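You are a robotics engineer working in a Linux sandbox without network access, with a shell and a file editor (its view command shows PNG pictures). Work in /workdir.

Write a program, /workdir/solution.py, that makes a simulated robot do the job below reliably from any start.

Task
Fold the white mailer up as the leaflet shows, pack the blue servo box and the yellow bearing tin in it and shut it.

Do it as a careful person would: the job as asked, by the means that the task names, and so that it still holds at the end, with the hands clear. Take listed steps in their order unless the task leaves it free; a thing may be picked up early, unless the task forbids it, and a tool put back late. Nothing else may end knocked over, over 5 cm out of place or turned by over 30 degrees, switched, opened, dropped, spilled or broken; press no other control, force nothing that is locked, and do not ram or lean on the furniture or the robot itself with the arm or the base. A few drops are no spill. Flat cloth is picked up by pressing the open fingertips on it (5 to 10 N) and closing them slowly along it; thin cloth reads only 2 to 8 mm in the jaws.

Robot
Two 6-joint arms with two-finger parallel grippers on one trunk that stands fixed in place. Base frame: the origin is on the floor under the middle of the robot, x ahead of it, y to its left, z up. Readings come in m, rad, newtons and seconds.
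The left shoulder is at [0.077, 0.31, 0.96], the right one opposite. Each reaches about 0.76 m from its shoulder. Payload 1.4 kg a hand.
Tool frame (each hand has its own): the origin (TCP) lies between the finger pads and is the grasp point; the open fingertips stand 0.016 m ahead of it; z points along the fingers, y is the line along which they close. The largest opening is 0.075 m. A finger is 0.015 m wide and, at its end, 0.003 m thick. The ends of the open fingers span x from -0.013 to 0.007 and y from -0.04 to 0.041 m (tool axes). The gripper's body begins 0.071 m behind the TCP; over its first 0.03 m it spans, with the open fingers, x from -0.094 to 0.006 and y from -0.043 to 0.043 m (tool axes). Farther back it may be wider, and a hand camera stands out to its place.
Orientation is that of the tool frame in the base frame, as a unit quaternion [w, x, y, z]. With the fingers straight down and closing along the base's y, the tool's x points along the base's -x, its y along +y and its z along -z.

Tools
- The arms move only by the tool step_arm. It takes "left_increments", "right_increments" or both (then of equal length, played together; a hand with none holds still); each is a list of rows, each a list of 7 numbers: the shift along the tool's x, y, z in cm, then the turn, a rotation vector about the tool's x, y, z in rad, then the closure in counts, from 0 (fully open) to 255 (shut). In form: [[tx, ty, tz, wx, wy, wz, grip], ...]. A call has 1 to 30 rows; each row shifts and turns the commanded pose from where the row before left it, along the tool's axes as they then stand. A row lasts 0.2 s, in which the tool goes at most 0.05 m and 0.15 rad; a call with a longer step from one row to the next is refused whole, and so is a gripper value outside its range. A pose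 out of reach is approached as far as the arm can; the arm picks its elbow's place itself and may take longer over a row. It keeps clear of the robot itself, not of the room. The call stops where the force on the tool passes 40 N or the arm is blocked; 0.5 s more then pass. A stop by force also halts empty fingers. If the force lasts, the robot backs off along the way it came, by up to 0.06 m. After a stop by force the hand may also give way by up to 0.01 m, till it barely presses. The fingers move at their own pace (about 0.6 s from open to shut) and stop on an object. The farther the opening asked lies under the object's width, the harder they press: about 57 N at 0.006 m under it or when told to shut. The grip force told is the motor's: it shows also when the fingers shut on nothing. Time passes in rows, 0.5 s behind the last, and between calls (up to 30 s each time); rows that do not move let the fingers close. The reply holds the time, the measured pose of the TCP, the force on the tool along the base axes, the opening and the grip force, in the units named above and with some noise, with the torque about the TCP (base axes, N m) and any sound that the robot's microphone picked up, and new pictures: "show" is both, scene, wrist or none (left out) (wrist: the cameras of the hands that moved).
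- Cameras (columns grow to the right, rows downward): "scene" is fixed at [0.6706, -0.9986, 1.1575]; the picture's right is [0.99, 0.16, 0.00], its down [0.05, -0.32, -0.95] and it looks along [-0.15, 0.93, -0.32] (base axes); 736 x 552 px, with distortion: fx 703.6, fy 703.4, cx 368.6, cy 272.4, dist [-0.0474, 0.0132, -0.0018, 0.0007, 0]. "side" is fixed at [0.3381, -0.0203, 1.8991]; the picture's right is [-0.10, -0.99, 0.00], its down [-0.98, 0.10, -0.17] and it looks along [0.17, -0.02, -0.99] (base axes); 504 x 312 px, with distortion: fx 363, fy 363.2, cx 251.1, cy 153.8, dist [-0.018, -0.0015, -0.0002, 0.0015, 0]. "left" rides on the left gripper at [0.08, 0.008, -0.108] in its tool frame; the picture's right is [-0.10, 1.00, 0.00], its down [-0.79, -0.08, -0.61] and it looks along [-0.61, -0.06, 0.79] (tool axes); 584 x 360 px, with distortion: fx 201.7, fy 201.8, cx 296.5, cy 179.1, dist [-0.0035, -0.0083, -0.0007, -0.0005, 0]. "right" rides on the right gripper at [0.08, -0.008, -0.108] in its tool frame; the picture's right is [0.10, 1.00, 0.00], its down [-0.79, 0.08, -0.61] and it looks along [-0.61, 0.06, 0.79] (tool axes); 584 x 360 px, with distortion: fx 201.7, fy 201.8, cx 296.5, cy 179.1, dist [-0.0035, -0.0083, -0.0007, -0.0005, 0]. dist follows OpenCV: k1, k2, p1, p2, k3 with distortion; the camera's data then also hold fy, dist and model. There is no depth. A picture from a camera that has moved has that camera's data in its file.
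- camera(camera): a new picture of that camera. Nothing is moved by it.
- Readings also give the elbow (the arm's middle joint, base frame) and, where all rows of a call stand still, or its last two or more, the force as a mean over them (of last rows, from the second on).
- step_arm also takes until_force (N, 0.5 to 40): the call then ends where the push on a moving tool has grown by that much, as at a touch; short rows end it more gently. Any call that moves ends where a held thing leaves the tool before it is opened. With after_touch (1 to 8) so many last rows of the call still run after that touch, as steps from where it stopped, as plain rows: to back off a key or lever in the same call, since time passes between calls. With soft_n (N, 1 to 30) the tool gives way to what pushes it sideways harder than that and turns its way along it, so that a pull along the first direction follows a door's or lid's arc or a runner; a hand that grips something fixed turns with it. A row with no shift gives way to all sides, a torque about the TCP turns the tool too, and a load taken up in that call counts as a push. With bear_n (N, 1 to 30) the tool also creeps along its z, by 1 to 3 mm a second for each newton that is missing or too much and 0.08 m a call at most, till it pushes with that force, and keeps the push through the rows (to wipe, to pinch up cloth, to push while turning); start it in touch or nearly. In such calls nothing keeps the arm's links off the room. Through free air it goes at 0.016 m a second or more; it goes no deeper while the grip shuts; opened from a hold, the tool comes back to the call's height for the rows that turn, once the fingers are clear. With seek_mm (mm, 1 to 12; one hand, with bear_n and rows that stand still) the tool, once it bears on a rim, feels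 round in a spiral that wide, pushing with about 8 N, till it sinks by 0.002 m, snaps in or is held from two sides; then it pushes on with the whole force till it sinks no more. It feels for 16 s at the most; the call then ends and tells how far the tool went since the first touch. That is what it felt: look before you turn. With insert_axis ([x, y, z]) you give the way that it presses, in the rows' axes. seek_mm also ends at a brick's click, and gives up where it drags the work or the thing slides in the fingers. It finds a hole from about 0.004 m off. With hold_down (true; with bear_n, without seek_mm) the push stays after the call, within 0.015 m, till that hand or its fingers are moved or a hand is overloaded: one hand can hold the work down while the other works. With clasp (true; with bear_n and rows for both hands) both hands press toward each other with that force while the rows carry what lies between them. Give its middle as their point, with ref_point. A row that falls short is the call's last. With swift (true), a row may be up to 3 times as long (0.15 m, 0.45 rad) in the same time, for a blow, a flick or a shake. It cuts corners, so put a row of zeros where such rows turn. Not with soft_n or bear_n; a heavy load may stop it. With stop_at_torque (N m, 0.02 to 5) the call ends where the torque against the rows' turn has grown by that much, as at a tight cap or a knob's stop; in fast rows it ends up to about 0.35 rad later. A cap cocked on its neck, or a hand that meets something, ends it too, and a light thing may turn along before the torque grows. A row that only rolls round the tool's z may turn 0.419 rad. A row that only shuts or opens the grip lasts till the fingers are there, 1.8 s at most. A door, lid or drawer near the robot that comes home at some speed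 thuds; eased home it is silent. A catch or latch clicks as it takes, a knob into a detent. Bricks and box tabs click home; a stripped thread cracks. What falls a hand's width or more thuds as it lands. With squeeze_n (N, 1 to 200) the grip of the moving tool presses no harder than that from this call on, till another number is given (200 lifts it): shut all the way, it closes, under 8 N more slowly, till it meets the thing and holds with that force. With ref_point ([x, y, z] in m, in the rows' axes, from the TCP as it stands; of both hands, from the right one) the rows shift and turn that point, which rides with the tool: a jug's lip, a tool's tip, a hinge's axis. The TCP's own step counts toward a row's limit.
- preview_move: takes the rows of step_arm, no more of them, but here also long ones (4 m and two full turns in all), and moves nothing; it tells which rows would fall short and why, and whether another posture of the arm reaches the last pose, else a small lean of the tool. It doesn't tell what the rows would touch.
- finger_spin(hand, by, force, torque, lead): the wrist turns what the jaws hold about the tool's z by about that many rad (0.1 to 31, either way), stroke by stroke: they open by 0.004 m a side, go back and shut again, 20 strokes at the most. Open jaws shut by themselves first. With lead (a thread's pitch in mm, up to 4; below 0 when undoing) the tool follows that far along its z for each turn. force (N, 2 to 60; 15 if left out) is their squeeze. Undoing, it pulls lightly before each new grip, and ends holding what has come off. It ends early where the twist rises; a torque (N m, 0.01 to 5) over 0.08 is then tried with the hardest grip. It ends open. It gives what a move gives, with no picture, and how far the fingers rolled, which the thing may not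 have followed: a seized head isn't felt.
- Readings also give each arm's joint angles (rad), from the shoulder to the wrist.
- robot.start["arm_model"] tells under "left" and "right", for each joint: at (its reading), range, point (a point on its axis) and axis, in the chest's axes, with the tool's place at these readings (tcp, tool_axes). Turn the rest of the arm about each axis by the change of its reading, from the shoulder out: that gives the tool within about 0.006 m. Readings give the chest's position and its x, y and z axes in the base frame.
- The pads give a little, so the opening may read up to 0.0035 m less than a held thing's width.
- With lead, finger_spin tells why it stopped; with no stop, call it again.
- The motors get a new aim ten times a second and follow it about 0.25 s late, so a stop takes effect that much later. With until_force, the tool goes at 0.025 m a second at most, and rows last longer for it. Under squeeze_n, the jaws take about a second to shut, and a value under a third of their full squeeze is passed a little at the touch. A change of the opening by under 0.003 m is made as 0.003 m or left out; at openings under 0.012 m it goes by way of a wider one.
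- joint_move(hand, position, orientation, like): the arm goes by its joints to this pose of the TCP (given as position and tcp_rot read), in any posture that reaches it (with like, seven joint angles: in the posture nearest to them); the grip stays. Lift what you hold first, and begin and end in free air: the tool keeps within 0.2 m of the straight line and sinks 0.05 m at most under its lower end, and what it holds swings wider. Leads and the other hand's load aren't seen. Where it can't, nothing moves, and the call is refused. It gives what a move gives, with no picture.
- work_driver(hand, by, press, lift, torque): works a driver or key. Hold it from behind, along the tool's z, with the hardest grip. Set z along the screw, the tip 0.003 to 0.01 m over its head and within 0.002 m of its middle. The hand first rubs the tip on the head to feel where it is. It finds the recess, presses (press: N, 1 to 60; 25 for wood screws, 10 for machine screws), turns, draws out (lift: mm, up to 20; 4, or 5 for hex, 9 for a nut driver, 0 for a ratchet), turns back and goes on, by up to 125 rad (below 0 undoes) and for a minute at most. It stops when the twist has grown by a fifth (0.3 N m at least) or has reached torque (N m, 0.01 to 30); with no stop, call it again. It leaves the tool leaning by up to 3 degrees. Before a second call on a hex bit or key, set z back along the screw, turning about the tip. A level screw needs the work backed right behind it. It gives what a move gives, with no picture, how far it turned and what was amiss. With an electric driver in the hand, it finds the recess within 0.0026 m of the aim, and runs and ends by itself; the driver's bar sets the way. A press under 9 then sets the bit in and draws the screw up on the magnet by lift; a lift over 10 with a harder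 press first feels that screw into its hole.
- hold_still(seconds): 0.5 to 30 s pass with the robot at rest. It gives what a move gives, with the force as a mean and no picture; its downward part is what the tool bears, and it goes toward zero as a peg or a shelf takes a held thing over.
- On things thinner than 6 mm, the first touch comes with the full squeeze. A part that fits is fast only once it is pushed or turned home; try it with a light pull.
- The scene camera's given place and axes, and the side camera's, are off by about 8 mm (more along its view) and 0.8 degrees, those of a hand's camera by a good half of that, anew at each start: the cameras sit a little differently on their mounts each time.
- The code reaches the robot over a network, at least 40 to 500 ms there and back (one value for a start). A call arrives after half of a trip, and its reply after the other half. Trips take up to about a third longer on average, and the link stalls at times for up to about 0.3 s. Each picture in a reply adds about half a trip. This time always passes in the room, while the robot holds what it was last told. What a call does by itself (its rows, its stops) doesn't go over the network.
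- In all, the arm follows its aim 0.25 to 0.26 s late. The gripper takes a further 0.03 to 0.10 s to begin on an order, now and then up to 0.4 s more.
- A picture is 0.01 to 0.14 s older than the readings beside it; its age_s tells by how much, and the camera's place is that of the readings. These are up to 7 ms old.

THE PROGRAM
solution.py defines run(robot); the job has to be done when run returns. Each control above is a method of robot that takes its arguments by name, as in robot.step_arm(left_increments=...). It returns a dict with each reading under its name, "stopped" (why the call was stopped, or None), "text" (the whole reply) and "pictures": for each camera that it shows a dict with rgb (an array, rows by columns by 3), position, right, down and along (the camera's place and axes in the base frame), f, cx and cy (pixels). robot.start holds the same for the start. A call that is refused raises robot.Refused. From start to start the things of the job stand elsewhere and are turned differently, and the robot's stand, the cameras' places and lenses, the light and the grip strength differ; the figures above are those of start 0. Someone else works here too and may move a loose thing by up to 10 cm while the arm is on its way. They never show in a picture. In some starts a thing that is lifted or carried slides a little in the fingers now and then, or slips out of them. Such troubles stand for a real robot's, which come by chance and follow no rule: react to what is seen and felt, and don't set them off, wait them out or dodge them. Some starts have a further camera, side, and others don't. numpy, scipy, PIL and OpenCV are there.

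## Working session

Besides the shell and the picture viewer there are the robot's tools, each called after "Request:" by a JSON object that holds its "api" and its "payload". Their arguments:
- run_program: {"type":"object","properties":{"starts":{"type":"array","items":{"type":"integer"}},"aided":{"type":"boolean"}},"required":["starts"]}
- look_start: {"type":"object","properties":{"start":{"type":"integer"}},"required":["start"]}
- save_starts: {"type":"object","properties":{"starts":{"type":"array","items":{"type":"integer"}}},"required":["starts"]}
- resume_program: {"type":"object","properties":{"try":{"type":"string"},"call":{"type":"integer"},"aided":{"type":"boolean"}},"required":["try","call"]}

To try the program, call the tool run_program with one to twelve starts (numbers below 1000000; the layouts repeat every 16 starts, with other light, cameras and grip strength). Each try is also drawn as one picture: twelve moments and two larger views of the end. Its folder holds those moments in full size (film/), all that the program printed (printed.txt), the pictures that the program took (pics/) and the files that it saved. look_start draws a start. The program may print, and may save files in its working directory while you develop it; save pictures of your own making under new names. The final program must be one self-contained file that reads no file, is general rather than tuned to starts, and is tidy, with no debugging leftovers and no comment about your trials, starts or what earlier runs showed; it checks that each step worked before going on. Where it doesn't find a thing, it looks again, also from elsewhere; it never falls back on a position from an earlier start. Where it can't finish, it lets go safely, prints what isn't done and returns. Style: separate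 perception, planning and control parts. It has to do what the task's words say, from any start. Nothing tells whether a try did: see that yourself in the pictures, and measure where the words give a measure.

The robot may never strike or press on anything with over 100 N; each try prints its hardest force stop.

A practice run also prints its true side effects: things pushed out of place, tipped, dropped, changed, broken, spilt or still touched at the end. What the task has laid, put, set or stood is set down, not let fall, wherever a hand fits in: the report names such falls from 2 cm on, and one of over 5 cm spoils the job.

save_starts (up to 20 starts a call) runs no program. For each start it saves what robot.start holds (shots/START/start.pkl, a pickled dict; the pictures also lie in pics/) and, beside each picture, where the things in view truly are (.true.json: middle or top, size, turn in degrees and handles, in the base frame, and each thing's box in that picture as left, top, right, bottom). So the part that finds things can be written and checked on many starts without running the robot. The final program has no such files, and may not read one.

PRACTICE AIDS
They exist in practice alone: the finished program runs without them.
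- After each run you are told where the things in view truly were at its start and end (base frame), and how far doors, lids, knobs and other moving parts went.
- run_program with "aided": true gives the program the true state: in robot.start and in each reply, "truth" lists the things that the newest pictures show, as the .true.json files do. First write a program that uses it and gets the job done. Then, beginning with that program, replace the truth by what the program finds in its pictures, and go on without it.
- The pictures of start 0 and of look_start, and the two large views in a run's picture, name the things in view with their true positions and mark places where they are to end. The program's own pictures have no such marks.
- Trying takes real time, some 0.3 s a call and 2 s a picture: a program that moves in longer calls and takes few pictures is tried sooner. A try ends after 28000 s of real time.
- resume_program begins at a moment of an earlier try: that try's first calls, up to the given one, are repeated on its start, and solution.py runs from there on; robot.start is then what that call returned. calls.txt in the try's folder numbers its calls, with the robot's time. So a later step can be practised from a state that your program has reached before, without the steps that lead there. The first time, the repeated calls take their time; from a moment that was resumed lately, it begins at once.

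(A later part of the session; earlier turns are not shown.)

```bash
cd /workdir; wc -l src/*.py; cat src/80_job.py
```

```text
   122 src/10_geometry.py
   135 src/20_arm.py
   145 src/30_mailer.py
   203 src/40_perception.py
    97 src/42_table.py
   225 src/45_tracking.py
   168 src/50_planning.py
   514 src/55_folds.py
   183 src/60_control.py
   101 src/70_survey.py
   393 src/80_job.py
  2286 total
class Job:
    """The steps of the job, each checked by sight, touch or sound and tried again if it failed."""

    def __init__(self, robot):
        self.hands = Hands(robot)
        self.ways_off, self.places, self.locked = {}, {}, set()
        self.mailer = self.table = self.views = None

    def at(self, hand):
        return Layout(self.mailer, hand)

    def ready(self, hand, nearer=0):
        """The hand's resting place beside the mailer; beside where it belongs, if it lies far off."""
        place = on_table(*np.clip(self.mailer.place[:2, 3], (0.37, -0.06), (0.44, 0.06)),
                         np.clip(wrap(yaw_of(self.mailer.place) + np.pi / 2), -0.15, 0.15) - np.pi / 2)
        return ready_way(Layout(Mailer(place), hand), nearer)

    def move(self, hand, way, squeeze=None, carrying=False):
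        """Take a hand along a way, first off the mailer if it holds it."""
        off = self.ways_off.pop(hand)[1] if hand in self.ways_off else []
        self.hands.move({hand: off + way}, squeeze, carrying)

    def hold(self, hand, kind, ways, squeeze=None):
        """Put a hand on the mailer, unless it holds it in this way already."""
        if self.ways_off.get(hand, (None,))[0] != kind:
            self.move(hand, ways[0], squeeze)
            self.ways_off[hand] = (kind, ways[1])

    def press(self, hand, kind):
        self.hold(hand, kind, plan_hold(self.hands.arms[hand], self.at(hand), kind))

    def relieve(self, hand):
        """Let a hand that holds the mailer stay where it has got to, so that it does not strain against the other."""
        lack, (kind, off) = self.hands.lack(hand) * [1, 1, 0], self.ways_off[hand]
        if np.linalg.norm(lack) > 0.008:
            for way in off:
                way.tool = pose(-lack) @ way.tool
            self.hands.move({hand: Way(pose(-0.7 * lack) @ self.hands.goal[hand].tool, step=0.006)})

    def release(self, *hands):
        self.hands.move({hand: self.ways_off.pop(hand)[1] + [self.ready(hand)]
                         for hand in hands if hand in self.ways_off})

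    def back_off(self):
        """Loosen the jaws and draw both hands back from whatever they touch."""
        for hand in sorted(HANDS, key=lambda hand: hand in self.ways_off):
            here = Way(self.hands.tool(hand), min(self.hands.width(hand) + 0.02, OPENING), rest=2)
            ways = [[here, withdrawn(here, far, step=0.015), raised(withdrawn(here, far), 30)] for far in (70, 40, 15)]
            if hand in self.ways_off:
                ways.insert(0, self.ways_off.pop(hand)[1])
            for way in ways:
                try:
                    self.move(hand, way)
                    break
                except Hindered:
                    continue

    def gather(self):
        """Bring the free hands to their places beside the mailer."""
        for _ in range(2):
            try:
                free = [hand for hand in HANDS if hand not in self.ways_off]
                return self.hands.move({hand: [self.ready(hand).tool, self.ready(hand)] for hand in free})
            except Hindered:
                self.back_off()

    def pictures(self):
        """What the room's cameras and those of the free hands show."""
        self.views = [self.hands.look(camera) for camera in self.hands.cameras if camera not in self.ways_off]
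        return self.views

    def other_pictures(self):
        """What the cameras show from one pair of other poses after another."""
        self.release(*HANDS)
        for vantage in (lambda hand: self.ready(hand, nearer=75), park_pose, lookout_pose):
            with suppress(Hindered):
                self.hands.move({hand: vantage(hand) for hand in HANDS})
                self.hands.pause()
                yield self.pictures()

    def look(self, aim=None):
        """Bring the mailer's place and angles up to date, after an action that aimed at some angles."""
        self.gather()
        locked = [crease for hand in self.locked for crease in self.at(hand).named(LOCKED) if hand in crease]
        for views in chain([self.pictures()], self.other_pictures()):
            if mailer := track(views, self.mailer, aim or {}, locked):
                self.mailer = mailer
                return
        raise Unfinished("finding the mailer again")

    def find(self, thing, views):
        """Bring a thing's place up to date from these pictures, or else from others."""
        for views in chain([views], self.other_pictures()):
            if (place := find_thing(views, thing, self.mailer)) is not None:
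                self.places[thing] = place
                return
        raise Unfinished(f"finding the {thing.name}")

    def achieve(self, goal, done, act, aim=None, tries=3, check=None):
        """Act, and look what came of it, till a goal is reached."""
        for _ in range(tries):
            if done():
                return
            try:
                act()
            except Hindered as reason:
                print(f"While {goal}: {reason}.")
                self.back_off()
            check() if check else self.look(aim)
        if not done():
            raise Unfinished(goal)

    def bend(self, crease, least, act, aim, tries=3):
        self.achieve(f"folding the {crease}", lambda: self.mailer.angles[crease] >= least, act, aim, tries)

    # ---- making room

    def shift(self, thing):
        """Take a thing out of the hands' way, to where it can be picked up for packing."""
        def check():
            self.hands.move({hand: park_pose(hand) for hand in HANDS})
            self.find(thing, self.pictures())

        def act():
            grip, lean = self.pick(hand, thing, (PACKING_LEAN, 15, 0, 45))
            self.carry(hand, thing, grip, *shift_ways(thing, grip, goal @ grasp_for(thing, lean)))

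        check()
        hand = "left" if self.places[thing][1, 3] > 0 else "right"
        goal = parking(self.hands.arms[hand], thing, self.places[thing], self.mailer, self.table)
        self.achieve(f"moving the {thing.name} aside", lambda: gap(self.places[thing], goal)[0] < 0.03, act, tries=5, check=check)

    def pick(self, hand, thing, leans):
        """Grip a thing, once a look from above has shown that it lies where it was seen."""
        for _ in range(4):
            seen = self.places[thing]
            self.move(hand, pick_way(plan_pick(self.hands.arms[hand], thing, seen, leans)[0])[:1])
            self.find(thing, [self.hands.look(hand)])
            if gap(seen, self.places[thing])[0] < 0.02:
                break
        grip, lean = plan_pick(self.hands.arms[hand], thing, self.places[thing], leans, self.hands.goal[hand].tool)
        self.move(hand, pick_way(grip), squeeze=20)
        if not self.holds(hand, thing):
            raise Hindered(f"the {thing.name} is not in the jaws")
        return grip, lean

    def holds(self, hand, thing):
        return self.hands.grips(hand, thing.size[1] - 0.001, 0.005)

    def carry(self, hand, thing, grip, way, off):
        """Take a gripped thing along a way and let it go; if that fails, set it down where it came from."""
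        try:
            self.move(hand, way, carrying=True)
        except Hindered:
            if self.holds(hand, thing):
                reached = np.argmin([gap(point.tool, self.hands.tool(hand))[0] for point in way])
                down, off = put_way(thing, grip, 15)
                self.move(hand, way[:reached][::-1] + down, carrying=True)
                self.move(hand, off)
            raise
        self.move(hand, off)

    def place_mailer(self, goal, slack):
        """Slide the mailer to where the hands can work on it."""
        def near():
            off = inverse(goal) @ self.mailer.place
            return (np.abs([*(1000 * off[:2, 3]), deg(yaw_of(off))]) < slack).all()

        def slide():
            self.release(*HANDS)
            end = goal
            if self.mailer.angles["back wall"] < 45:
                ways, end = plan_slide(self.hands.arms, self.mailer, goal, self.table)
                self.hands.move({hand: way[:-3] for hand, way in ways.items()}, squeeze=30)
                self.hands.settle(*HANDS)
                self.hands.move({hand: way[-3:] for hand, way in ways.items()})
            else:
                hand, ways = plan_drag(self.hands.arms, self.mailer)
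                self.hold(hand, "lid", ways, 200)
                on, off = lid_hold_way(Layout(Mailer(goal, self.mailer.angles), hand))
                self.hands.move({hand: Way(on[-1].tool, 0, step=0.01, rest=2)})
                self.hands.settle(hand)
                self.ways_off[hand] = ("lid", off)
                self.release(hand)
            self.mailer = Mailer(end, self.mailer.angles)

        self.achieve("sliding the mailer into reach", near, slide, tries=7)

    def keep_in_reach(self):
        self.place_mailer(work_place(self.table, 0.405), (23, 22, 6))

    # ---- folding

    def score(self, hand):
        """Bend an inner wall of the flat blank up a little, so that a finger gets under it."""
        def act():
            self.place_mailer(work_place(self.table, 0.39, 0.085, 0.28), (30, 22, 8))
            self.move(hand, plan_score(self.hands.arms[hand], self.at(hand)), 8)

        self.achieve(f"bending up the {hand} inner wall", lambda: self.at(hand).angle("inner wall") >= 16, act,
                     {f"{hand} inner wall": 23}, tries=6)

    def tip(self, wall):
        """Bend a wall's crease a little, so that a finger gets under the wall."""
        def act():
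            grip, up, off = plan_tipping(self.hands.arms["left"], self.at("left"), wall)
            self.press("right", wall)
            self.move("left", grip + up, 30)
            self.release("right")
            self.move("left", off)

        self.bend(wall, 15, act, {wall: 22, "tilt": 22 * (wall == "back wall")})

    def raise_walls(self):
        def lift_lid():
            self.press("right", "beside the lid's swing")
            self.move("left", lid_lift_way(self.at("left")))

        def back_wall():
            if self.mailer.place[0, 3] < 0.345:
                self.place_mailer(work_place(self.table, 0.36), (14, 45, 12))
            self.press("right", "on the side flap")
            self.move("left", back_wall_way(self.at("left")))
            self.release("right")

        def front_wall():
            self.place_mailer(work_place(self.table, 0.41), (16, 13, 5))
            self.press("right", "behind the front wall's swing")
            self.move("left", plan_front_wall(self.hands.arms["left"], self.at("left")))

        self.bend("back wall", 45, lift_lid, {"back wall": 54, "tilt": 0, "left lid wing": 20})
        self.bend("back wall", 76, back_wall, {"back wall": 84, "tilt": 0, "left back ear": -15, "right back ear": -15})
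        self.bend("front wall", 72, front_wall, {"front wall": 80, "left front ear": -15, "right front ear": -15})

    def fold_ears(self, hand, least=70):
        def act():
            self.steady(OTHER[hand])
            at, radius = self.at(hand), next(radii)
            for ear in open_ears():
                self.move(hand, ear_way(at, ear, radius))

        def open_ears():
            return [ear for ear in ("back ear", "front ear") if self.at(hand).angle(ear) < least]

        radii = iter((39, 34, 42, 30))
        self.achieve(f"folding the {hand} ears", lambda: not open_ears(), act,
                     self.at(hand).named({"front ear": 81, "back ear": 83}), tries=4)

    def stands(self, hand):
        """Whether a side wall is rolled over and stays so."""
        return self.at(hand).angle("outer wall") > 76 and inner_wall_slope(self.at(hand)) > 245

    def steady(self, hand):
        """Hold the mailer down with one hand while the other works."""
        self.keep_in_reach()
        self.release(OTHER[hand])
        if self.ways_off.get(hand, (None,))[0] != "behind the front wall's swing":
            self.press(hand, "on the floor")

    def raise_side(self, hand):
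        """Bend the creases of an outer wall so that it stays half up, where the ears cannot jam it."""
        def lift():
            self.steady(OTHER[hand])
            self.move(hand, side_lift_way(self.at(hand)), 12)

        def crease():
            self.achieve(f"lifting the {hand} side flap", lambda: inner_wall_slope(self.at(hand)) > 48, lift, lifted)
            self.steady(OTHER[hand])
            grip, bending, off = ridge_crease_way(self.at(hand))
            self.move(hand, grip, 22)
            self.move(hand, bending + off, 50)

        def stand_up():
            self.steady(OTHER[hand])
            self.move(hand, side_raise_way(self.at(hand)) + side_yield_way(self.at(hand)), 10)

        named = self.at(hand).named
        lifted = named({"outer wall": 32})
        if self.at(hand).angle("wall top") < 20:
            self.bend(f"{hand} outer wall", 20, lift, lifted)
        self.bend(f"{hand} wall top", 40, crease, named({"outer wall": 10, "wall top": 49}), tries=5)
        self.bend(f"{hand} outer wall", 35, stand_up, named({"outer wall": 45}))

    def lock_side(self, hand):
        """Roll an inner wall over the ears and work it down till both its tabs have clicked."""
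        def roll():
            self.steady(OTHER[hand])
            at = self.at(hand)
            if self.stands(hand):
                self.move(hand, side_straddle_way(at), 10)
            else:
                self.hands.clicks = 0
                if OTHER[hand] not in self.locked:
                    self.move(hand, upright_way(at) + [self.ready(hand)])
                self.move(hand, side_raise_way(at) + side_roll_way(at), 10)
            squeezing, tipping = side_lock_way(at)
            self.ways_off[hand] = ("side wall", side_leave_way(at))
            for _ in range(9):
                home = self.hands.clicks >= 2
                self.hands.move({hand: squeezing}, 35)
                if not self.hands.grips(hand, 3 * BOARD + 0.001, 0.004):
                    raise Hindered("the double wall is not in the jaws")
                self.release(OTHER[hand])
                self.hands.move({hand: tipping})
                if home:
                    self.locked.add(hand)
                    self.mailer = self.mailer.folded(angles)
                    break
            self.release(hand)

        angles = self.at(hand).named(LOCKED)
        self.achieve(f"locking the {hand} side wall", lambda: hand in self.locked, roll, angles, tries=4)

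    def pack(self, thing):
        def check():
            self.look()
            self.find(thing, self.views)

        def act():
            self.keep_in_reach()
            self.release(*HANDS)
            hand = "left" if self.places[thing][1, 3] > self.mailer.place[1, 3] else "right"
            taken = [footprint(other, self.places[other], self.mailer) for other in THINGS if other is not thing]
            grip, _ = self.pick(hand, thing, (PACKING_LEAN, 20))
            self.carry(hand, thing, grip, *pack_ways(self.mailer, hand, thing, grip, free_slot(thing, np.vstack(taken))))

        self.achieve(f"packing the {thing.name}", lambda: lies_inside(thing, self.places[thing], self.mailer), act,
                     tries=5, check=check)

    def shut(self):
        """Crease the tuck flap, fold the wings and lead all three into the box with the lid."""
        def crease_tuck():
            self.keep_in_reach()
            self.hold("left", "lid", lid_hold_way(self.at("left")), 200)
            self.move("right", tuck_crease_way(self.at("right")), 200)

        def wings():
            self.hold("left", "lid", lid_hold_way(self.at("left")), 200)
            self.hold("right", "wing", wing_way(self.at("right")), 12)
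            self.hold("left", "wing", wing_way(self.at("left")), 12)
            for hand in HANDS:
                self.relieve(hand)
            self.release("right")

        def close():
            self.hold("left", "wing", wing_way(self.at("left")), 12)
            at, press = self.at("right"), 5
            self.move("right", tuck_way(at), 10)
            while self.hands.lack("right")[2] < -0.007 and press < 11:
                press += 2
                self.move("right", [wedge(at, 0, 110, press, rest=2)])
            self.release("left")
            self.move("right", shut_way(at, press))

        self.bend("tuck flap", 25, crease_tuck, {"tuck flap": 36})
        self.achieve("folding the lid's wings", lambda: min(self.at(h).angle("lid wing") for h in HANDS) >= 85, wings,
                     {"left lid wing": 172, "right lid wing": 103})
        self.achieve("shutting the lid", lambda: self.mailer.angles["lid"] >= 85, close,
                     {"lid": 90, "tuck flap": 88, "left lid wing": 100}, tries=1)

    def steps(self):
        def calibrate_on_blank():
            place, views = survey(self.hands)
            self.mailer, self.table = Mailer(place), Table(views, place)

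        def start():
            self.achieve("finding the flat mailer", lambda: self.mailer, calibrate_on_blank, check=self.hands.pause)

        def prepare():
            for thing in THINGS:
                self.shift(thing)
            self.look()
            self.place_mailer(work_place(self.table, 0.39, 0.085, 0.28), (20, 10, 4))

        def score():
            self.score("right")
            self.score("left")

        def tip():
            self.tip("front wall")
            self.place_mailer(work_place(self.table, 0.39, behind=0.28), (20, 20, 6))
            self.tip("back wall")

        def pack():
            for thing in THINGS:
                self.pack(thing)

        return [("survey", start), ("prepare", prepare), ("score", score), ("tip", tip), ("walls", self.raise_walls),
                ("ears", lambda: [self.fold_ears(hand) for hand in HANDS]),
                ("sides", lambda: [self.raise_side(hand) for hand in ("right", "left")]),
                ("left", lambda: self.lock_side("left")), ("right", lambda: self.lock_side("right")), ("pack", pack), ("shut", self.shut)]
```

```bash
cd /workdir; cat src/55_folds.py
```

```text
class Layout:
    """A frame on the mailer in which ways are laid out, in mm, degrees and newtons.

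    Ways are written for the left hand and the mailer's left side; the right hand takes
    their mirror image.
    """

    def __init__(self, mailer, hand, frame=np.eye(4)):
        self.mailer, self.hand, self.frame = mailer, hand, frame

    def named(self, angles):
        """These angles, with the creases of this hand's side under their full names."""
        return {name if name in self.mailer.angles else f"{self.hand} {name}": angle for name, angle in angles.items()}

    def angle(self, crease):
        return self.mailer.angles[crease if crease in PANELS else f"{self.hand} {crease}"]

    def crease(self, name):
        walls = {wall: self.angle(wall) for wall in ("front wall", "back wall")}
        return crease_frame(name if name in PANELS else f"left {name}", walls)

    def within(self, frame):
        return Layout(self.mailer, self.hand, self.frame @ frame)

    def way(self, tip, R, gap=0, push=(0, 0, 0), step=12, rest=0, twist=(0, 0, 0)):
        flip = -SIDE[self.hand]
        frame = self.mailer.place @ np.diag([flip, 1, 1, 1]) @ self.frame
        tool = frame @ tip_at(mm(*tip), R) @ np.diag([1, flip, 1, 1])
        return Way(tool, gap / 1000, frame[:3, :3] @ push, step / 1000, rest, twist=flip * frame[:3, :3] @ twist)

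    def behind(self, crease, along, radius, angle, off, R, push=0, inward=0, sideways=0, **pace):
        """Shut fingertips behind a flap that stands at an angle, pushing it on round its crease."""
        frame, turn = self.crease(crease), rot_x(rad(angle))
        tip = 1000 * apply(frame, mm(along, 0, 1.5) + turn @ mm(0, radius, -off))
        return self.way(tip, R, 0, frame[:3, :3] @ turn @ [sideways, -inward, push], **pace)


FREE = 1000 * Way.FREE


def seconds(time):
    """The rows that a rest of this length takes."""
    return int(5 * time)


def raised(way, height, **pace):
    return Way(pose(mm(0, 0, height)) @ way.tool, way.opening, **pace)


def withdrawn(way, distance, **pace):
    return Way(way.tool @ pose(mm(0, 0, -distance)), way.opening, **pace)


def ready_way(at, nearer=0):
    """Beside the mailer and above its walls, with the hand's camera on it."""
    return at.way((nearer - 190, -25 - nearer / 4, 140 + nearer / 4), leaning(0, 42 - nearer / 10, -90), step=FREE, rest=2)


def hold_way(at, x, y, R, force):
    """A shut hand comes down on a flat panel and presses it to the table; and its way off."""
    def tip(height, push=0, x=x, y=y, **pace):
        return at.way((x, y, 3 + height + 1000 * tip_drop(R)), R, push=(0, 0, -push), **pace)

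    return ([tip(95, x=min(x, -60), y=-25, step=FREE), tip(25, step=25), tip(0, 1, step=7), tip(0, force, rest=1)],
            [tip(0, 1), tip(12, step=8), tip(95, x=min(x, -75), y=-25, step=25)])


# Each hold's place, attitude and force; the later ones are for a mailer close to the robot.
HOLDS = {"front wall": [(-55, -78, leaning(35, 17, 35), 14), (-55, -78, leaning(15, 14, 15), 14)],
         "back wall": [(-55, 80, leaning(15, 14), 14)],
         "beside the lid's swing": [(-70, -5, leaning(30, 38, 84), 14), (-138, -15, leaning(-10, 15, -165), 15)],
         "on the side flap": [(-145, -20, leaning(8, 33, -90), 15), (-145, -16, leaning(0, 33, -90), 15)],
         "behind the front wall's swing": [(-35, 20, leaning(15, 35, 25), 16)],
         "on the floor": [(-35, 10, leaning(15, 30, 25), 16)]}


def plan_hold(arm, at, kind):
    """The first hold of a kind that keeps well off the robot's trunk, else the freest."""
    return max((hold_way(at, *hold) for hold in HOLDS[kind]), key=lambda ways: min(ease(arm, ways[0]), 1.6))


def score_way(at, tilt, flip):
    """One finger is drawn up to an inner wall's edge and takes it up, while the other holds the blank down."""
    at, R = at.within(at.crease("inner wall")), rot_y(rad(tilt)) @ rot_z(np.pi * flip) @ DOWN

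    def jaws(turn, gap, push=(0, 0), out=0, z=0, **pace):
        heel, turn = [0, out - 25.5, z + max(3, -1.38 * turn)], rot_x(rad(turn))
        return at.way(heel + turn @ [0, 41.5, 6.3 * abs(R[2, 0])], turn @ R, gap, (0, *push), **pace)

    return [jaws(-8, 75, out=15, z=60, step=FREE), jaws(-8, 75, out=15, z=25, step=25),
            jaws(-8, 75, (0, -1.5), 15, step=8, rest=1), jaws(-8, 75, (-1.2, -1.2), step=4, rest=2),
            jaws(-2.3, 75, (-0.5, -3), step=4), jaws(-1.5, 75, (0, -16), rest=2), jaws(-1.5, 45, (0, -16), rest=5),
            jaws(7, 45, (0, -16), step=6), jaws(48, 45, (0, -16), rest=seconds(3)),
            jaws(48, 75, (0, -3), step=20, rest=2), jaws(48, 75, z=30, step=20), jaws(24, 75, z=70, step=FREE)]


def plan_score(arm, at):
    """The way to bend an inner wall up with the hand as upright as its reach allows."""
    return first_free(arm, (score_way(at, tilt, flip) for tilt in sorted(range(-35, 36, 5), key=abs) for flip in (0, 1)))[0]


def tipping_way(at, wall, tilt, peak):
    """While a wall is held to the table the blank is tipped up by an inner wall, which bends that wall's crease.

    Returns the way to the grip, the way up and half back, and the way off for when the wall is let go.
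    """
    crease = at.crease(wall) @ pose(UP * BOARD / 2)

    def jaws(middle, lean, gap, angle=0, **pace):
        tipped = at.within(crease @ pose(R=rot_x(rad(-angle))) @ inverse(crease))
        return side_jaws(tipped, middle, lean, gap, along=34 if wall == "front wall" else -20, tilt=tilt, **pace)

    def grip(angle, rest=0):
        return jaws((90, 25), 45, 0, angle, step=15, rest=rest)

    return ([jaws((145, 75), 50, 34, step=FREE), jaws((142, 38), 55, 34, step=20), jaws((140, 23), 55, 34, rest=1),
             jaws((98, 22), 55, 34, rest=1), jaws((93, 23), 50, 20), grip(0, 5)],
            [grip(peak / 3), grip(peak / 1.5), grip(peak, seconds(2.5)), grip(0.75 * peak), grip(peak / 2)],
            [grip(peak / 4), grip(0), jaws((93, 24), 50, 34, rest=2), jaws((140, 45), 52, 34, step=15), jaws((150, 85), 50, 34, step=25)])


def plan_tipping(arm, at, wall):
    """The way to tip the blank farthest that the arm takes freely."""
    peaks, tilts = ((66, 58, 50), range(0, -31, -6)) if wall == "front wall" else ((50,), (20, 15, 25, 10, 30))
    return max((tipping_way(at, wall, tilt, peak) for peak in peaks for tilt in tilts),
               key=lambda ways: min(ease(arm, sum(ways, [])), 1.2))


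def behind_lid(at, angle, along=-60, off=8, lean=60, push=1.2, **more):
    R = leaning(10 - 10 * min(angle / 60, 1), lean, -85)
    return at.behind("back wall", along, 124, angle, off, R, push, **more)


def lid_lift_way(at):
    """A finger slips under the raised lid and tips lid and back wall up."""
    start = max(at.angle("back wall") - 16, 7)
    entry = behind_lid(at, start, -165, 0, 55, 0, step=20, rest=1)
    return [raised(entry, 60), entry, behind_lid(at, start, -112, 0, 58, 0), behind_lid(at, start + 10, -90, 2, 64, 0.6),
            behind_lid(at, start + 22, -70, 6, 68), *[behind_lid(at, angle, lean=lean) for angle, lean in ((50, 70), (70, 65))],
            behind_lid(at, 90), behind_lid(at, 108, rest=seconds(2.5)), *lid_leave_way(at, (90, 70, 48))]


def lid_leave_way(at, angles):
    return [*[behind_lid(at, angle, push=0, step=25) for angle in angles],
            behind_lid(at, angles[-1], -170, push=0, step=25)]


def back_wall_way(at):
    """The back wall is led over by the lid, then pressed well past upright, as it springs back."""
    start = min(at.angle("back wall") - 12, 70)

    def on_wall(angle, radius, push, inward=0, **pace):
        along, *slant = (np.interp(radius, (47, 70, 90, 105), values) for values in
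                         ((-30, -40, -50, -55), (-25, -18, -10, -5), (33, 40, 48, 54), (10, -17, -45, -65)))
        return at.behind("back wall", along, radius, angle, 7, leaning(*slant), push, inward, **pace)

    return [behind_lid(at, start, -170, push=0, step=FREE), behind_lid(at, start, push=0, step=25),
            *[behind_lid(at, angle) for angle in (70, 90, 110, 125)], behind_lid(at, 138, rest=2),
            on_wall(138, 105, 1.3, 0.8), on_wall(138, 90, 1.5, 1), on_wall(138, 70, 2, 1.3),
            on_wall(138, 47, 3, 1.8, rest=2), on_wall(146, 47, 8), on_wall(153, 47, 14, rest=seconds(4)),
            on_wall(140, 47, 3), on_wall(135, 70, 1, -0.5), on_wall(132, 105, 0.8, -0.5),
            *lid_leave_way(at, (125, 105, 85, 70))]


def front_wall_way(at, bearing):
    """The front wall is pushed well past upright, as it springs back."""
    now = at.angle("front wall")

    def on_wall(angle, radius, off, push=0, **pace):
        toward = np.interp(angle, (55, 132), (bearing, 14))
        return at.behind("front wall", 42, radius, angle, off, leaning(toward, 42, toward - 8), push,
                         inward=-0.6 * (0 < push < 3), **pace)

    under = [on_wall(12, 74, 8, step=6, rest=1), on_wall(max(now, 23), 54, 15, 0.7, rest=1)] if now < 45 else [on_wall(now - 22, 54, 12)]
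    rise = [on_wall(angle, radius, off, push) for angle, radius, off, push in (
        (38, 52, 13, 1.5), (55, 50, 10, 2), (75, 51, 7, 2.3), (95, 51, 7, 2.4), (115, 51, 7, 2.4),
        (132, 49, 7, 2.4), (146, 47, 7, 8)) if angle > now + 5]
    rise[1].slack = 0.015
    back = [on_wall(angle, 49, 7, step=25) for angle in (110, 80, 66)]
    return [raised(under[0], 85), raised(under[0], 20, step=0.025), *under, *rise,
            on_wall(153, 47, 7, 14, rest=seconds(3.5)), on_wall(138, 48, 7, 2), *back,
            raised(back[-1], 65, step=0.025)]


def plan_front_wall(arm, at):
    """The way with the finger as far under the front wall as the robot's trunk allows."""
    return first_free(arm, (front_wall_way(at, bearing) for bearing in (45, 39, 33, 27)), 0.8)[0]


def upright_way(at):
    """The front and the back wall, which give a little when their ears are folded, are pushed upright."""
    front = [at.behind("front wall", 55, 50, angle, 7, leaning(15, 40, 7), push, rest=rest)
             for angle, push, rest in ((55, 0, 0), (80, 0.7, 0), (94, 1.2, 3), (62, 0, 0))]
    beside = behind_lid(at, 62, -175, push=0, step=FREE)
    return [raised(front[0], 65), *front, raised(front[-1], 65, step=0.025), ready_way(at), beside,
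            behind_lid(at, 62, push=0, step=25), behind_lid(at, 80, push=0.3), behind_lid(at, 93, push=0.6, rest=3),
            *lid_leave_way(at, (68,))]


def ear_way(at, ear, radius):
    """An ear is pushed round toward its wall, as it springs back.

    The finger pushes low down, so that the wall stays up, and rises on the way, so that the ear
    does not scrape over the side flap.
    """
    def on_ear(angle, push=0, **pace):
        along = 72 + np.interp(angle, (0, 30, 60, 100, 147), (0, 6, 8, 6, 0))
        if ear == "front ear":
            return at.behind(ear, -along, radius, angle, 8, leaning(np.interp(angle, (0, 100), (20, -5)), 40), push, **pace)
        R = leaning(np.interp(angle, (0, 60, 90), (-5, 28, 40)), np.interp(angle, (90, 140), (45, 55)), -88)
        return at.behind(ear, along, radius, angle, 8, R, push, **pace)

    first, last = at.angle(ear) - 26, 147 if ear == "front ear" else 156
    angles = np.linspace(first, last, int((last - first) / 25) + 2)
    sweep = [on_ear(angle, np.interp(angle, (first, first + 20, 120, 143), (0, 30, 34, 55)) / radius) for angle in angles]
    sweep[-1].rest, sweep[np.searchsorted(angles, 50)].slack = seconds(2.5), 0.02
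    back = [on_ear(angle, step=25) for angle in (110, 65)]
    if ear == "front ear":
        return [raised(sweep[0], 65), *sweep, *back, raised(back[-1], 75, step=0.025)]
    outward = at.way((-1, 0, 0), DOWN).tool[:3, 3] - at.way((0, 0, 0), DOWN).tool[:3, 3]
    beside = Way(pose(45 * outward) @ sweep[0].tool, 0, step=0.025)
    return [at.way((-170, 0, 95), leaning(0, 45, -60), step=FREE), raised(beside, 30), beside, *sweep, *back,
            at.way((-170, -5, 95), leaning(20, 45, -70), step=25)]


def side_jaws(at, middle, lean, gap, push=(0, 0), along=-19, tilt=24, step=8, **more):
    """Jaws that close across a side wall; places are (outward, upward) from its lowest crease."""
    R = rot_x(rad(-lean)) @ rot_y(rad(-tilt)) @ DOWN
    return at.within(at.crease("outer wall")).way((along, *middle), R, gap, (0, *push), step, **more)


def upper_finger(at, tip, lean, gap, push=(0, 0), **more):
    return side_jaws(at, tip + polar(gap / 2, -lean), lean, gap, push, **more)


def ridge(outer):
    """The outer wall's upper crease at this angle of the wall."""
    return polar(59, outer) + [0, 1.5]


def side_lift_way(at):
    """A finger slips under the raised inner wall and bends the outer wall's crease.

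    It bears close to the inner wall's root, as that crease would give way otherwise.
    """
    radius = np.interp(at.angle("inner wall"), (25, 50), (84, 74))
    return [side_jaws(at, (145, 70), 50, 0, tilt=0, step=FREE), side_jaws(at, (142, 28), 50, 0, tilt=0, step=25),
            side_jaws(at, (138, 9), 50, 0, tilt=0), side_jaws(at, (radius + 18, 9), 50, 0, (-0.5, 0), tilt=0),
            side_jaws(at, (radius + 3, 15), 56, 0, (-1, 0.5), tilt=0),
            *[side_jaws(at, polar(radius, angle) + [0, 1.5], 60, 0, polar(1.6, angle + 90), tilt=angle / 4, step=12)
              for angle in (20, 40)],
            upper_finger(at, polar(92, 60), 55, 15, polar(0.8, 150), tilt=13),
            upper_finger(at, polar(100, 85), 55, 35, polar(0.8, 170), tilt=18, rest=4),
            upper_finger(at, polar(100, 60), 55, 30, step=20), upper_finger(at, polar(88, 40), 55, 20, step=20),
            upper_finger(at, polar(150, 35), 45, 10, step=20)]


def ridge_crease_way(at):
    """The jaws take the inner wall at its root and bend the crease above the outer wall.

    Returns the way to the grip, the bending, and the way off.
    """
    def jaws(middle, lean, gap, press=0, **pace):
        return side_jaws(at, middle, lean, gap, (-press / 3, -press), along=-36, tilt=17, **pace)

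    def astride(outer, bearing, depth, gap, **pace):
        return jaws(ridge(outer) - polar(depth, bearing), 90 - bearing, gap, **pace)

    outer, bearing = at.angle("outer wall"), min(inner_wall_slope(at), 72)
    depth = min(9, (ridge(outer)[1] - polar(20, bearing)[0] - 9) / np.sin(rad(bearing)))
    return ([astride(outer, bearing, -78, 40, step=FREE), astride(outer, bearing, depth, 40, step=12, rest=2),
             jaws((55, 20), 25, 30), jaws((57, 12), 16, 23, 1, rest=1), jaws((57, 6), 13, 22, 2, step=4),
             jaws((57, 6), 13, 22, 6, rest=1), jaws((57, 4), 16, 0, 8, rest=6)],
            [jaws((57, 4), 16, 0, 8, rest=2), jaws((57, 4), 2, 0, 6, rest=1), jaws((57, 4), -12, 0, 6, rest=seconds(2))],
            [astride(8, 103, -3, 35, rest=2), side_jaws(at, (66, 100), 5, 35, along=-45, step=20)])


def inner_wall_slope(at):
    return sum(at.angle(crease) for crease in SIDE_CREASES)


def round_side(at, angles, low, high, push=(0, 0), room=(0, 0), **pace):
    """One finger behind the outer wall, low mm up it, and one behind the inner wall, high mm up it."""
    outer, top, inner = np.cumsum(angles)
    below = polar(low, outer) + [0, 1.5] + polar(2 + room[0], outer - 90)
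    above = ridge(outer) + polar(6.9, top) + polar(high, inner) + polar(2 + room[1], inner - 90)
    span = below - above
    lean = min(deg(np.arctan2(-span[1], span[0])), 57)
    over_table = (above[1] - 14) / np.sin(rad(lean)) if lean > 45 else np.inf
    return upper_finger(at, above, lean, min(np.hypot(*span), over_table, 72), push, **pace)


def side_raise_way(at):
    """The outer wall goes up, with the inner wall leaning in from its top."""
    now = np.array([at.angle(crease) for crease in SIDE_CREASES])
    start = round_side(at, now, 50, 42, room=(10, 16), step=15, rest=1)
    way = [withdrawn(start, 55), start]
    for outer in np.arange(80, now[0] + 4, -15)[::-1]:
        bent = np.minimum((outer - now[0]) / 30, 1)
        angles = [outer, *(now[1:] + bent * (np.maximum(now[1:], (58, 12)) - now[1:]))]
        way.append(round_side(at, angles, 43, 43, (-outer / 80, 0), (0, max(outer - 40, 0) / 5)))
    return way + [round_side(at, (90, 60, 12), 42, 45, (-2, 0), (0, 8), rest=2)]


def side_yield_way(at):
    """The raised outer wall is held a moment and let spring back half way."""
    clear = round_side(at, (45, 49, 27), 50, 42, room=(10, 16), step=12)
    return [round_side(at, (90, 60, 12), 42, 45, (-2, 0), (0, 8), rest=seconds(1.5)),
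            round_side(at, (68, 55, 25), 43, 43, room=(0, 8), step=12), clear, withdrawn(clear, 55)]


def side_roll_way(at):
    """The inner wall is rolled over the ears and down."""
    return [round_side(at, (90, 75, 22), 42, 45, (-2, -0.5), rest=2), round_side(at, (90, 80, 40), 38, 42, (-2, -1), rest=2),
            round_side(at, (90, 80, 62), 28, 45, (-1, -1), rest=2), round_side(at, (90, 78, 78), 14, 48, (0, -1), rest=2),
            side_jaws(at, (-8, 12), 0, 28, (0, -1), rest=1)]


def side_straddle_way(at):
    """The jaws come down over a side wall that is rolled over already."""
    return [side_jaws(at, (-8, 100), 0, 60, step=FREE), side_jaws(at, (-8, 20), 0, 60, step=12),
            side_jaws(at, (-8, 14), 0, 28, (0, -1), rest=1)]


def side_lock_way(at):
    """The double wall is squeezed till its tabs stand over their slots; then the jaws tip inward, which draws them down.

    Returns the squeezing and the tipping.
    """
    def jaws(gap, press=0, lean=0, twist=0, **pace):
        return side_jaws(at, (-3.5, 14), lean, gap, (0, -press), twist=(twist, 0, 0), **pace)

    return ([jaws(0, 2, rest=8)],
            [jaws(0, 12, -3, 0.4), jaws(0, 12, -12, 1.5, rest=2), jaws(0, 2, -12, 1.5, rest=1), jaws(20, 1, -8, 0.3, rest=1), jaws(17)])


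def side_leave_way(at):
    """The jaws open wide enough for a wall that springs apart, and rise."""
    return [side_jaws(at, (-3.5, 23), 0, 75, rest=3), side_jaws(at, (8, 55), 0, 75, step=15), side_jaws(at, (8, 100), 0, 75, step=20)]


def on_lid(at, angle=0):
    """A frame on the lid's hinge, with z up the lid and y out of its back."""
    return at.within(pose(mm(0, 56.5, 60.5), rot_x(rad(angle))))


def lid_jaws(at, x, y, gap, push=(0, 0, 0), **pace):
    """Jaws that close across the upright lid from its side: the front finger x mm out from the wing's crease."""
    return on_lid(at).way((-87.3 - x, y + gap / 2, 60), leaning(0, 60, 180), gap, push, **pace)


def lid_hold_way(at, askew=0):
    """A hand grips the raised lid over its wing, which squares the lid to jaws that come askew; and its way off."""
    slant = rad(at.angle("back wall") - 90) * (at.angle("back wall") < 70)
    spot = pose(mm(-87.3, 56.5, 120.5))
    lid = at.within(pose(mm(-87.3, 56.5, 1.5) + rot_x(slant) @ mm(0, 0, 119), rot_z(rad(askew)) @ rot_x(slant / 2)) @ inverse(spot))
    gap = 70 if askew or slant else 44
    return ([lid_jaws(lid, 100, -gap / 2, gap, step=FREE), lid_jaws(lid, 62, -gap / 2, gap, step=FREE),
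             lid_jaws(lid, -25, -gap / 2, gap, step=15), lid_jaws(lid, -25, 0, 0, rest=4)],
            [lid_jaws(lid, -25, -8 - gap / 2, gap, rest=2), lid_jaws(lid, 50, -8 - gap / 2, gap, step=20),
             lid_jaws(at, 100, -20, gap, step=FREE)])


def plan_drag(arms, mailer):
    """The hand that grips the lid most freely and squarely, and its ways on and off."""
    choices = [(hand, lid_hold_way(Layout(mailer, hand), askew), askew) for askew in (0, -12, 12, -24, 24, -34, 34) for hand in HANDS]
    return max(choices, key=lambda choice: min(ease(arms[choice[0]], choice[1][0][1:]), 0.5) - abs(choice[2]) / 30)[:2]


def tuck_crease_way(at):
    """The jaws take the tuck flap from the side and bend it forward."""
    def jaws(angle, x, gap, radius=14, step=15, rest=0):
        frame = on_lid(at).within(pose(mm(0, 0, 109.8), rot_x(rad(angle))))
        return frame.way((-x, 0, radius), leaning(0, 60, 0), gap, step=step, rest=rest)

    return [jaws(0, 190, 40, 40, FREE), jaws(0, 110, 40, 30, 20), jaws(0, 52, 40), jaws(0, 52, 0, rest=5),
            jaws(25, 52, 0), jaws(50, 52, 0), jaws(75, 52, 0, rest=4), jaws(45, 52, 0), jaws(42, 52, 30, rest=2),
            jaws(42, 120, 30, 40, 20), jaws(30, 180, 30, 40, FREE)]


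def wing_way(at):
    """The front finger folds a wing against the lid, where the jaws then hold it; and the way off."""
    return ([lid_jaws(at, 100, 22, 16, step=FREE), lid_jaws(at, 38, 22, 16, rest=1),
             lid_jaws(at, 38, 0, 20, (0, -2, 0)), lid_jaws(at, 30, -18, 34, (0, -2, 0)),
             lid_jaws(at, 12, -32, 44, (1.5, -1, 0), rest=2), lid_jaws(at, -10, -36, 48), lid_jaws(at, -28, -30, 42, rest=2),
             lid_jaws(at, -42, -20, 30), lid_jaws(at, -42, -3, 0, rest=seconds(2))],
            [lid_jaws(at, -42, -30, 36), lid_jaws(at, -30, -62, 75, rest=1), lid_jaws(at, 30, -62, 75, step=20),
             lid_jaws(at, 100, -50, 75, step=FREE)])


def over_lid(slant):
    return rot_x(rad(slant)) @ rot_y(rad(-60)) @ DOWN


def wedge(at, lid, tuck, press=0, forward=0, x=52, radius=31, slant=-28, extra=0, **pace):
    """One finger behind the lid and one on the tuck flap, over the crease between them."""
    on_tuck = [0, 109.8] + polar(radius, 90 + tuck) + polar(1.5, tuck)
    across = polar(1, slant)
    gap = max((1.5 - on_tuck[0]) / across[0], 16) + extra
    way = on_lid(at, lid).way((-x, *(on_tuck + across * gap / 2)), over_lid(slant), gap, (0, -forward, 0), **pace)
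    way.push -= press * UP
    return way


def tuck_way(at):
    """The jaws come down over the lid's top and fold the tuck flap in between them."""
    return [at.way((-200, 30, 170), leaning(0, 40, -90), step=FREE),
            wedge(at, 0, -5, x=150, radius=36, slant=-10, extra=8, step=FREE),
            wedge(at, 0, -5, radius=36, slant=-10, extra=8, rest=2),
            wedge(at, 0, 45, 1, 1, extra=6, rest=2), wedge(at, 0, 70, 3, 1, extra=6, rest=2),
            wedge(at, 0, 90, 4, extra=6, rest=2), wedge(at, 0, 110, 5, rest=2)]


def lid_press(at, lid, slant, gap, press=0, x=52, height=0, **pace):
    """The rear finger on the lid's back, with the other one clear of the front wall."""
    finger = 1000 * apply(on_lid(at, lid).frame, mm(-x, 4, 82)) + [0, 0, height]
    return at.way(finger - [0, *polar(gap / 2, slant)], over_lid(slant), gap, (0, 0, -press), **pace)


def shut_way(at, press):
    """The lid swings down with the tuck flap held in, and is pressed home."""
    return [*[wedge(at, lid, 113, 1.3 + share * (press + 0.7), forward, rest=2) for lid, share, forward in (
                (8, 1, 1.5), (16, 0.65, 1), (28, 0.3, 0.5), (40, 0.12, 0.3), (52, 0.03, 0), (60, 0, 0), (68, 0, 0))],
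            *[lid_press(at, *values, rest=2) for values in (
                (70, 20, 40, 1.5), (72, 5, 55, 1.5), (80, 3, 55, 2), (90, 3, 55, 3), (90, 3, 55, 8))],
            lid_press(at, 90, 3, 55, height=20), lid_press(at, 90, 3, 55, x=100, height=70, step=FREE)]


def grasp_for(thing, lean):
    """The tool's pose in a thing's frame when it holds the thing across its width."""
    R = leaning(0, lean)
    return tip_at(mm(thing.grip + 11 * R[0, 2], 0, 4 + 6 * R[0, 2]), R)


def pick_way(grip):
    """Down to a thing with open jaws, and the grip."""
    low = Way(grip, OPENING, step=0.01, rest=1)
    return [raised(low, 85, rest=2), raised(low, 38, step=0.025), low, Way(grip, 0, rest=7)]


def plan_pick(arm, thing, place, leans, near=None):
    """The grasp that the arm takes most freely, turned much like the pose near: the tool's pose and its lean."""
    for lean in leans:
        grips = [place @ pose(R=rot_z(rad(turn))) @ grasp_for(thing, lean) for turn in thing.turns]
        scores = np.array([ease(arm, pick_way(grip)) for grip in grips])
        if scores.max() >= 0.6:
            turns = [0 if near is None else gap(grip, near)[1] for grip in grips]
            return grips[np.argmax(np.where(scores >= 0.6, np.minimum(scores, 4) - 10 * np.array(turns), -np.inf))], lean
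    raise Hindered(f"the {thing.name} is out of reach")


def parking(arm, thing, place, mailer, table):
    """Where a thing should lie while the mailer is folded."""
    side = -SIDE[arm.hand]
    with suppress(Hindered):
        if side * place[1, 3] > 0.395 and plan_pick(arm, thing, place, [PACKING_LEAN]):
            return place
    x, y = (v.ravel() for v in np.meshgrid(np.arange(0.39, 0.52, 0.01), side * np.arange(0.36, 0.49, 0.01)))
    spots = np.column_stack([x, y, np.full(len(x), TABLE_Z)])
    to_blank = np.linalg.norm(spots[:, None] - apply(mailer.place, RIM), axis=2).min(1)
    crowded = np.maximum(0.06 - table.room(spots), 0) + np.maximum(0.07 - to_blank, 0)
    cost = 20 * crowded + 5 * np.maximum(0.42 - abs(y), 0) + np.linalg.norm(spots - place[:3, 3], axis=1)
    spot = spots[cost.argmin()]
    return on_table(*spot[:2], np.arctan2(*(spot - arm_root(arm.hand))[1::-1]))


def put_way(thing, grip, height):
    """Down from a height till the thing stands; and the way off with the jaws loosened."""
    low, loose = Way(grip, 0, -2 * UP, step=0.006, rest=1), Way(grip, thing.size[1] + 0.009, rest=3)
    down = [raised(low, height, step=0.02), *([raised(low, 18, step=0.015)] if height > 30 else []), low]
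    return down, [loose, withdrawn(raised(loose, 3), 75, step=0.015)]


def shift_ways(thing, grip, goal):
    """A held thing is carried just over the table to another place; and the way off."""
    down, off = put_way(thing, goal, 15)
    return [raised(Way(grip, 0), 15, step=0.01), *down], off


def footprint(thing, place, mailer):
    """Points all over a thing's under side, in mm in the mailer."""
    x, y = (v.ravel() for v in np.meshgrid(*[np.linspace(-0.5, 0.5, 9)] * 2))
    points = np.column_stack([x, y, 0 * x])[(np.hypot(x, y) <= 0.5) | (not thing.round)] * thing.size
    return 1000 * apply(inverse(mailer.place) @ place, points)


def lies_inside(thing, place, mailer):
    return (abs(footprint(thing, place, mailer)[:, :2]) < (98, 63)).all()


def free_slot(thing, taken):
    """The thing's own place in the mailer, or the nearest one where it and the jaws keep off these points."""
    slots = np.array([(x, y) for x in range(-44, 45, 4) for y in range(-14, 15, 4)] + [thing.slot])
    apart = abs(slots[:, None] - np.reshape(taken, (-1, 3))[:, :2])
    clashes = (apart < 500 * thing.size[[1, 0]] + (12, 3)).all(2).sum(1)
    return slots[np.argmin(100 * clashes + np.linalg.norm(slots - thing.slot, axis=1))]


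def pack_ways(mailer, hand, thing, grip, slot):
    """A held thing is carried low up to the mailer, over its front corner and in; and the way off."""
    def over(x, y, height=0, opening=0, **pace):
        place = mailer.place @ pose(mm(x, y, 3 + height), rot_z(np.pi / 2))
        return Way(place @ grasp_for(thing, PACKING_LEAN), opening, **pace)

    (x, y), beside = slot, 190 * SIDE[hand]
    down, off = put_way(thing, over(x, y).tool, 76)
    return ([raised(Way(grip, 0), 22, step=0.012), over(beside, y - 35, 20), over(beside, y - 35, 82, step=0.025),
             over(x, y - 35, 80, step=0.025), *down],
            [*off, over(x, y - 50, 92, off[0].opening)])


PACKING_LEAN = 32
```

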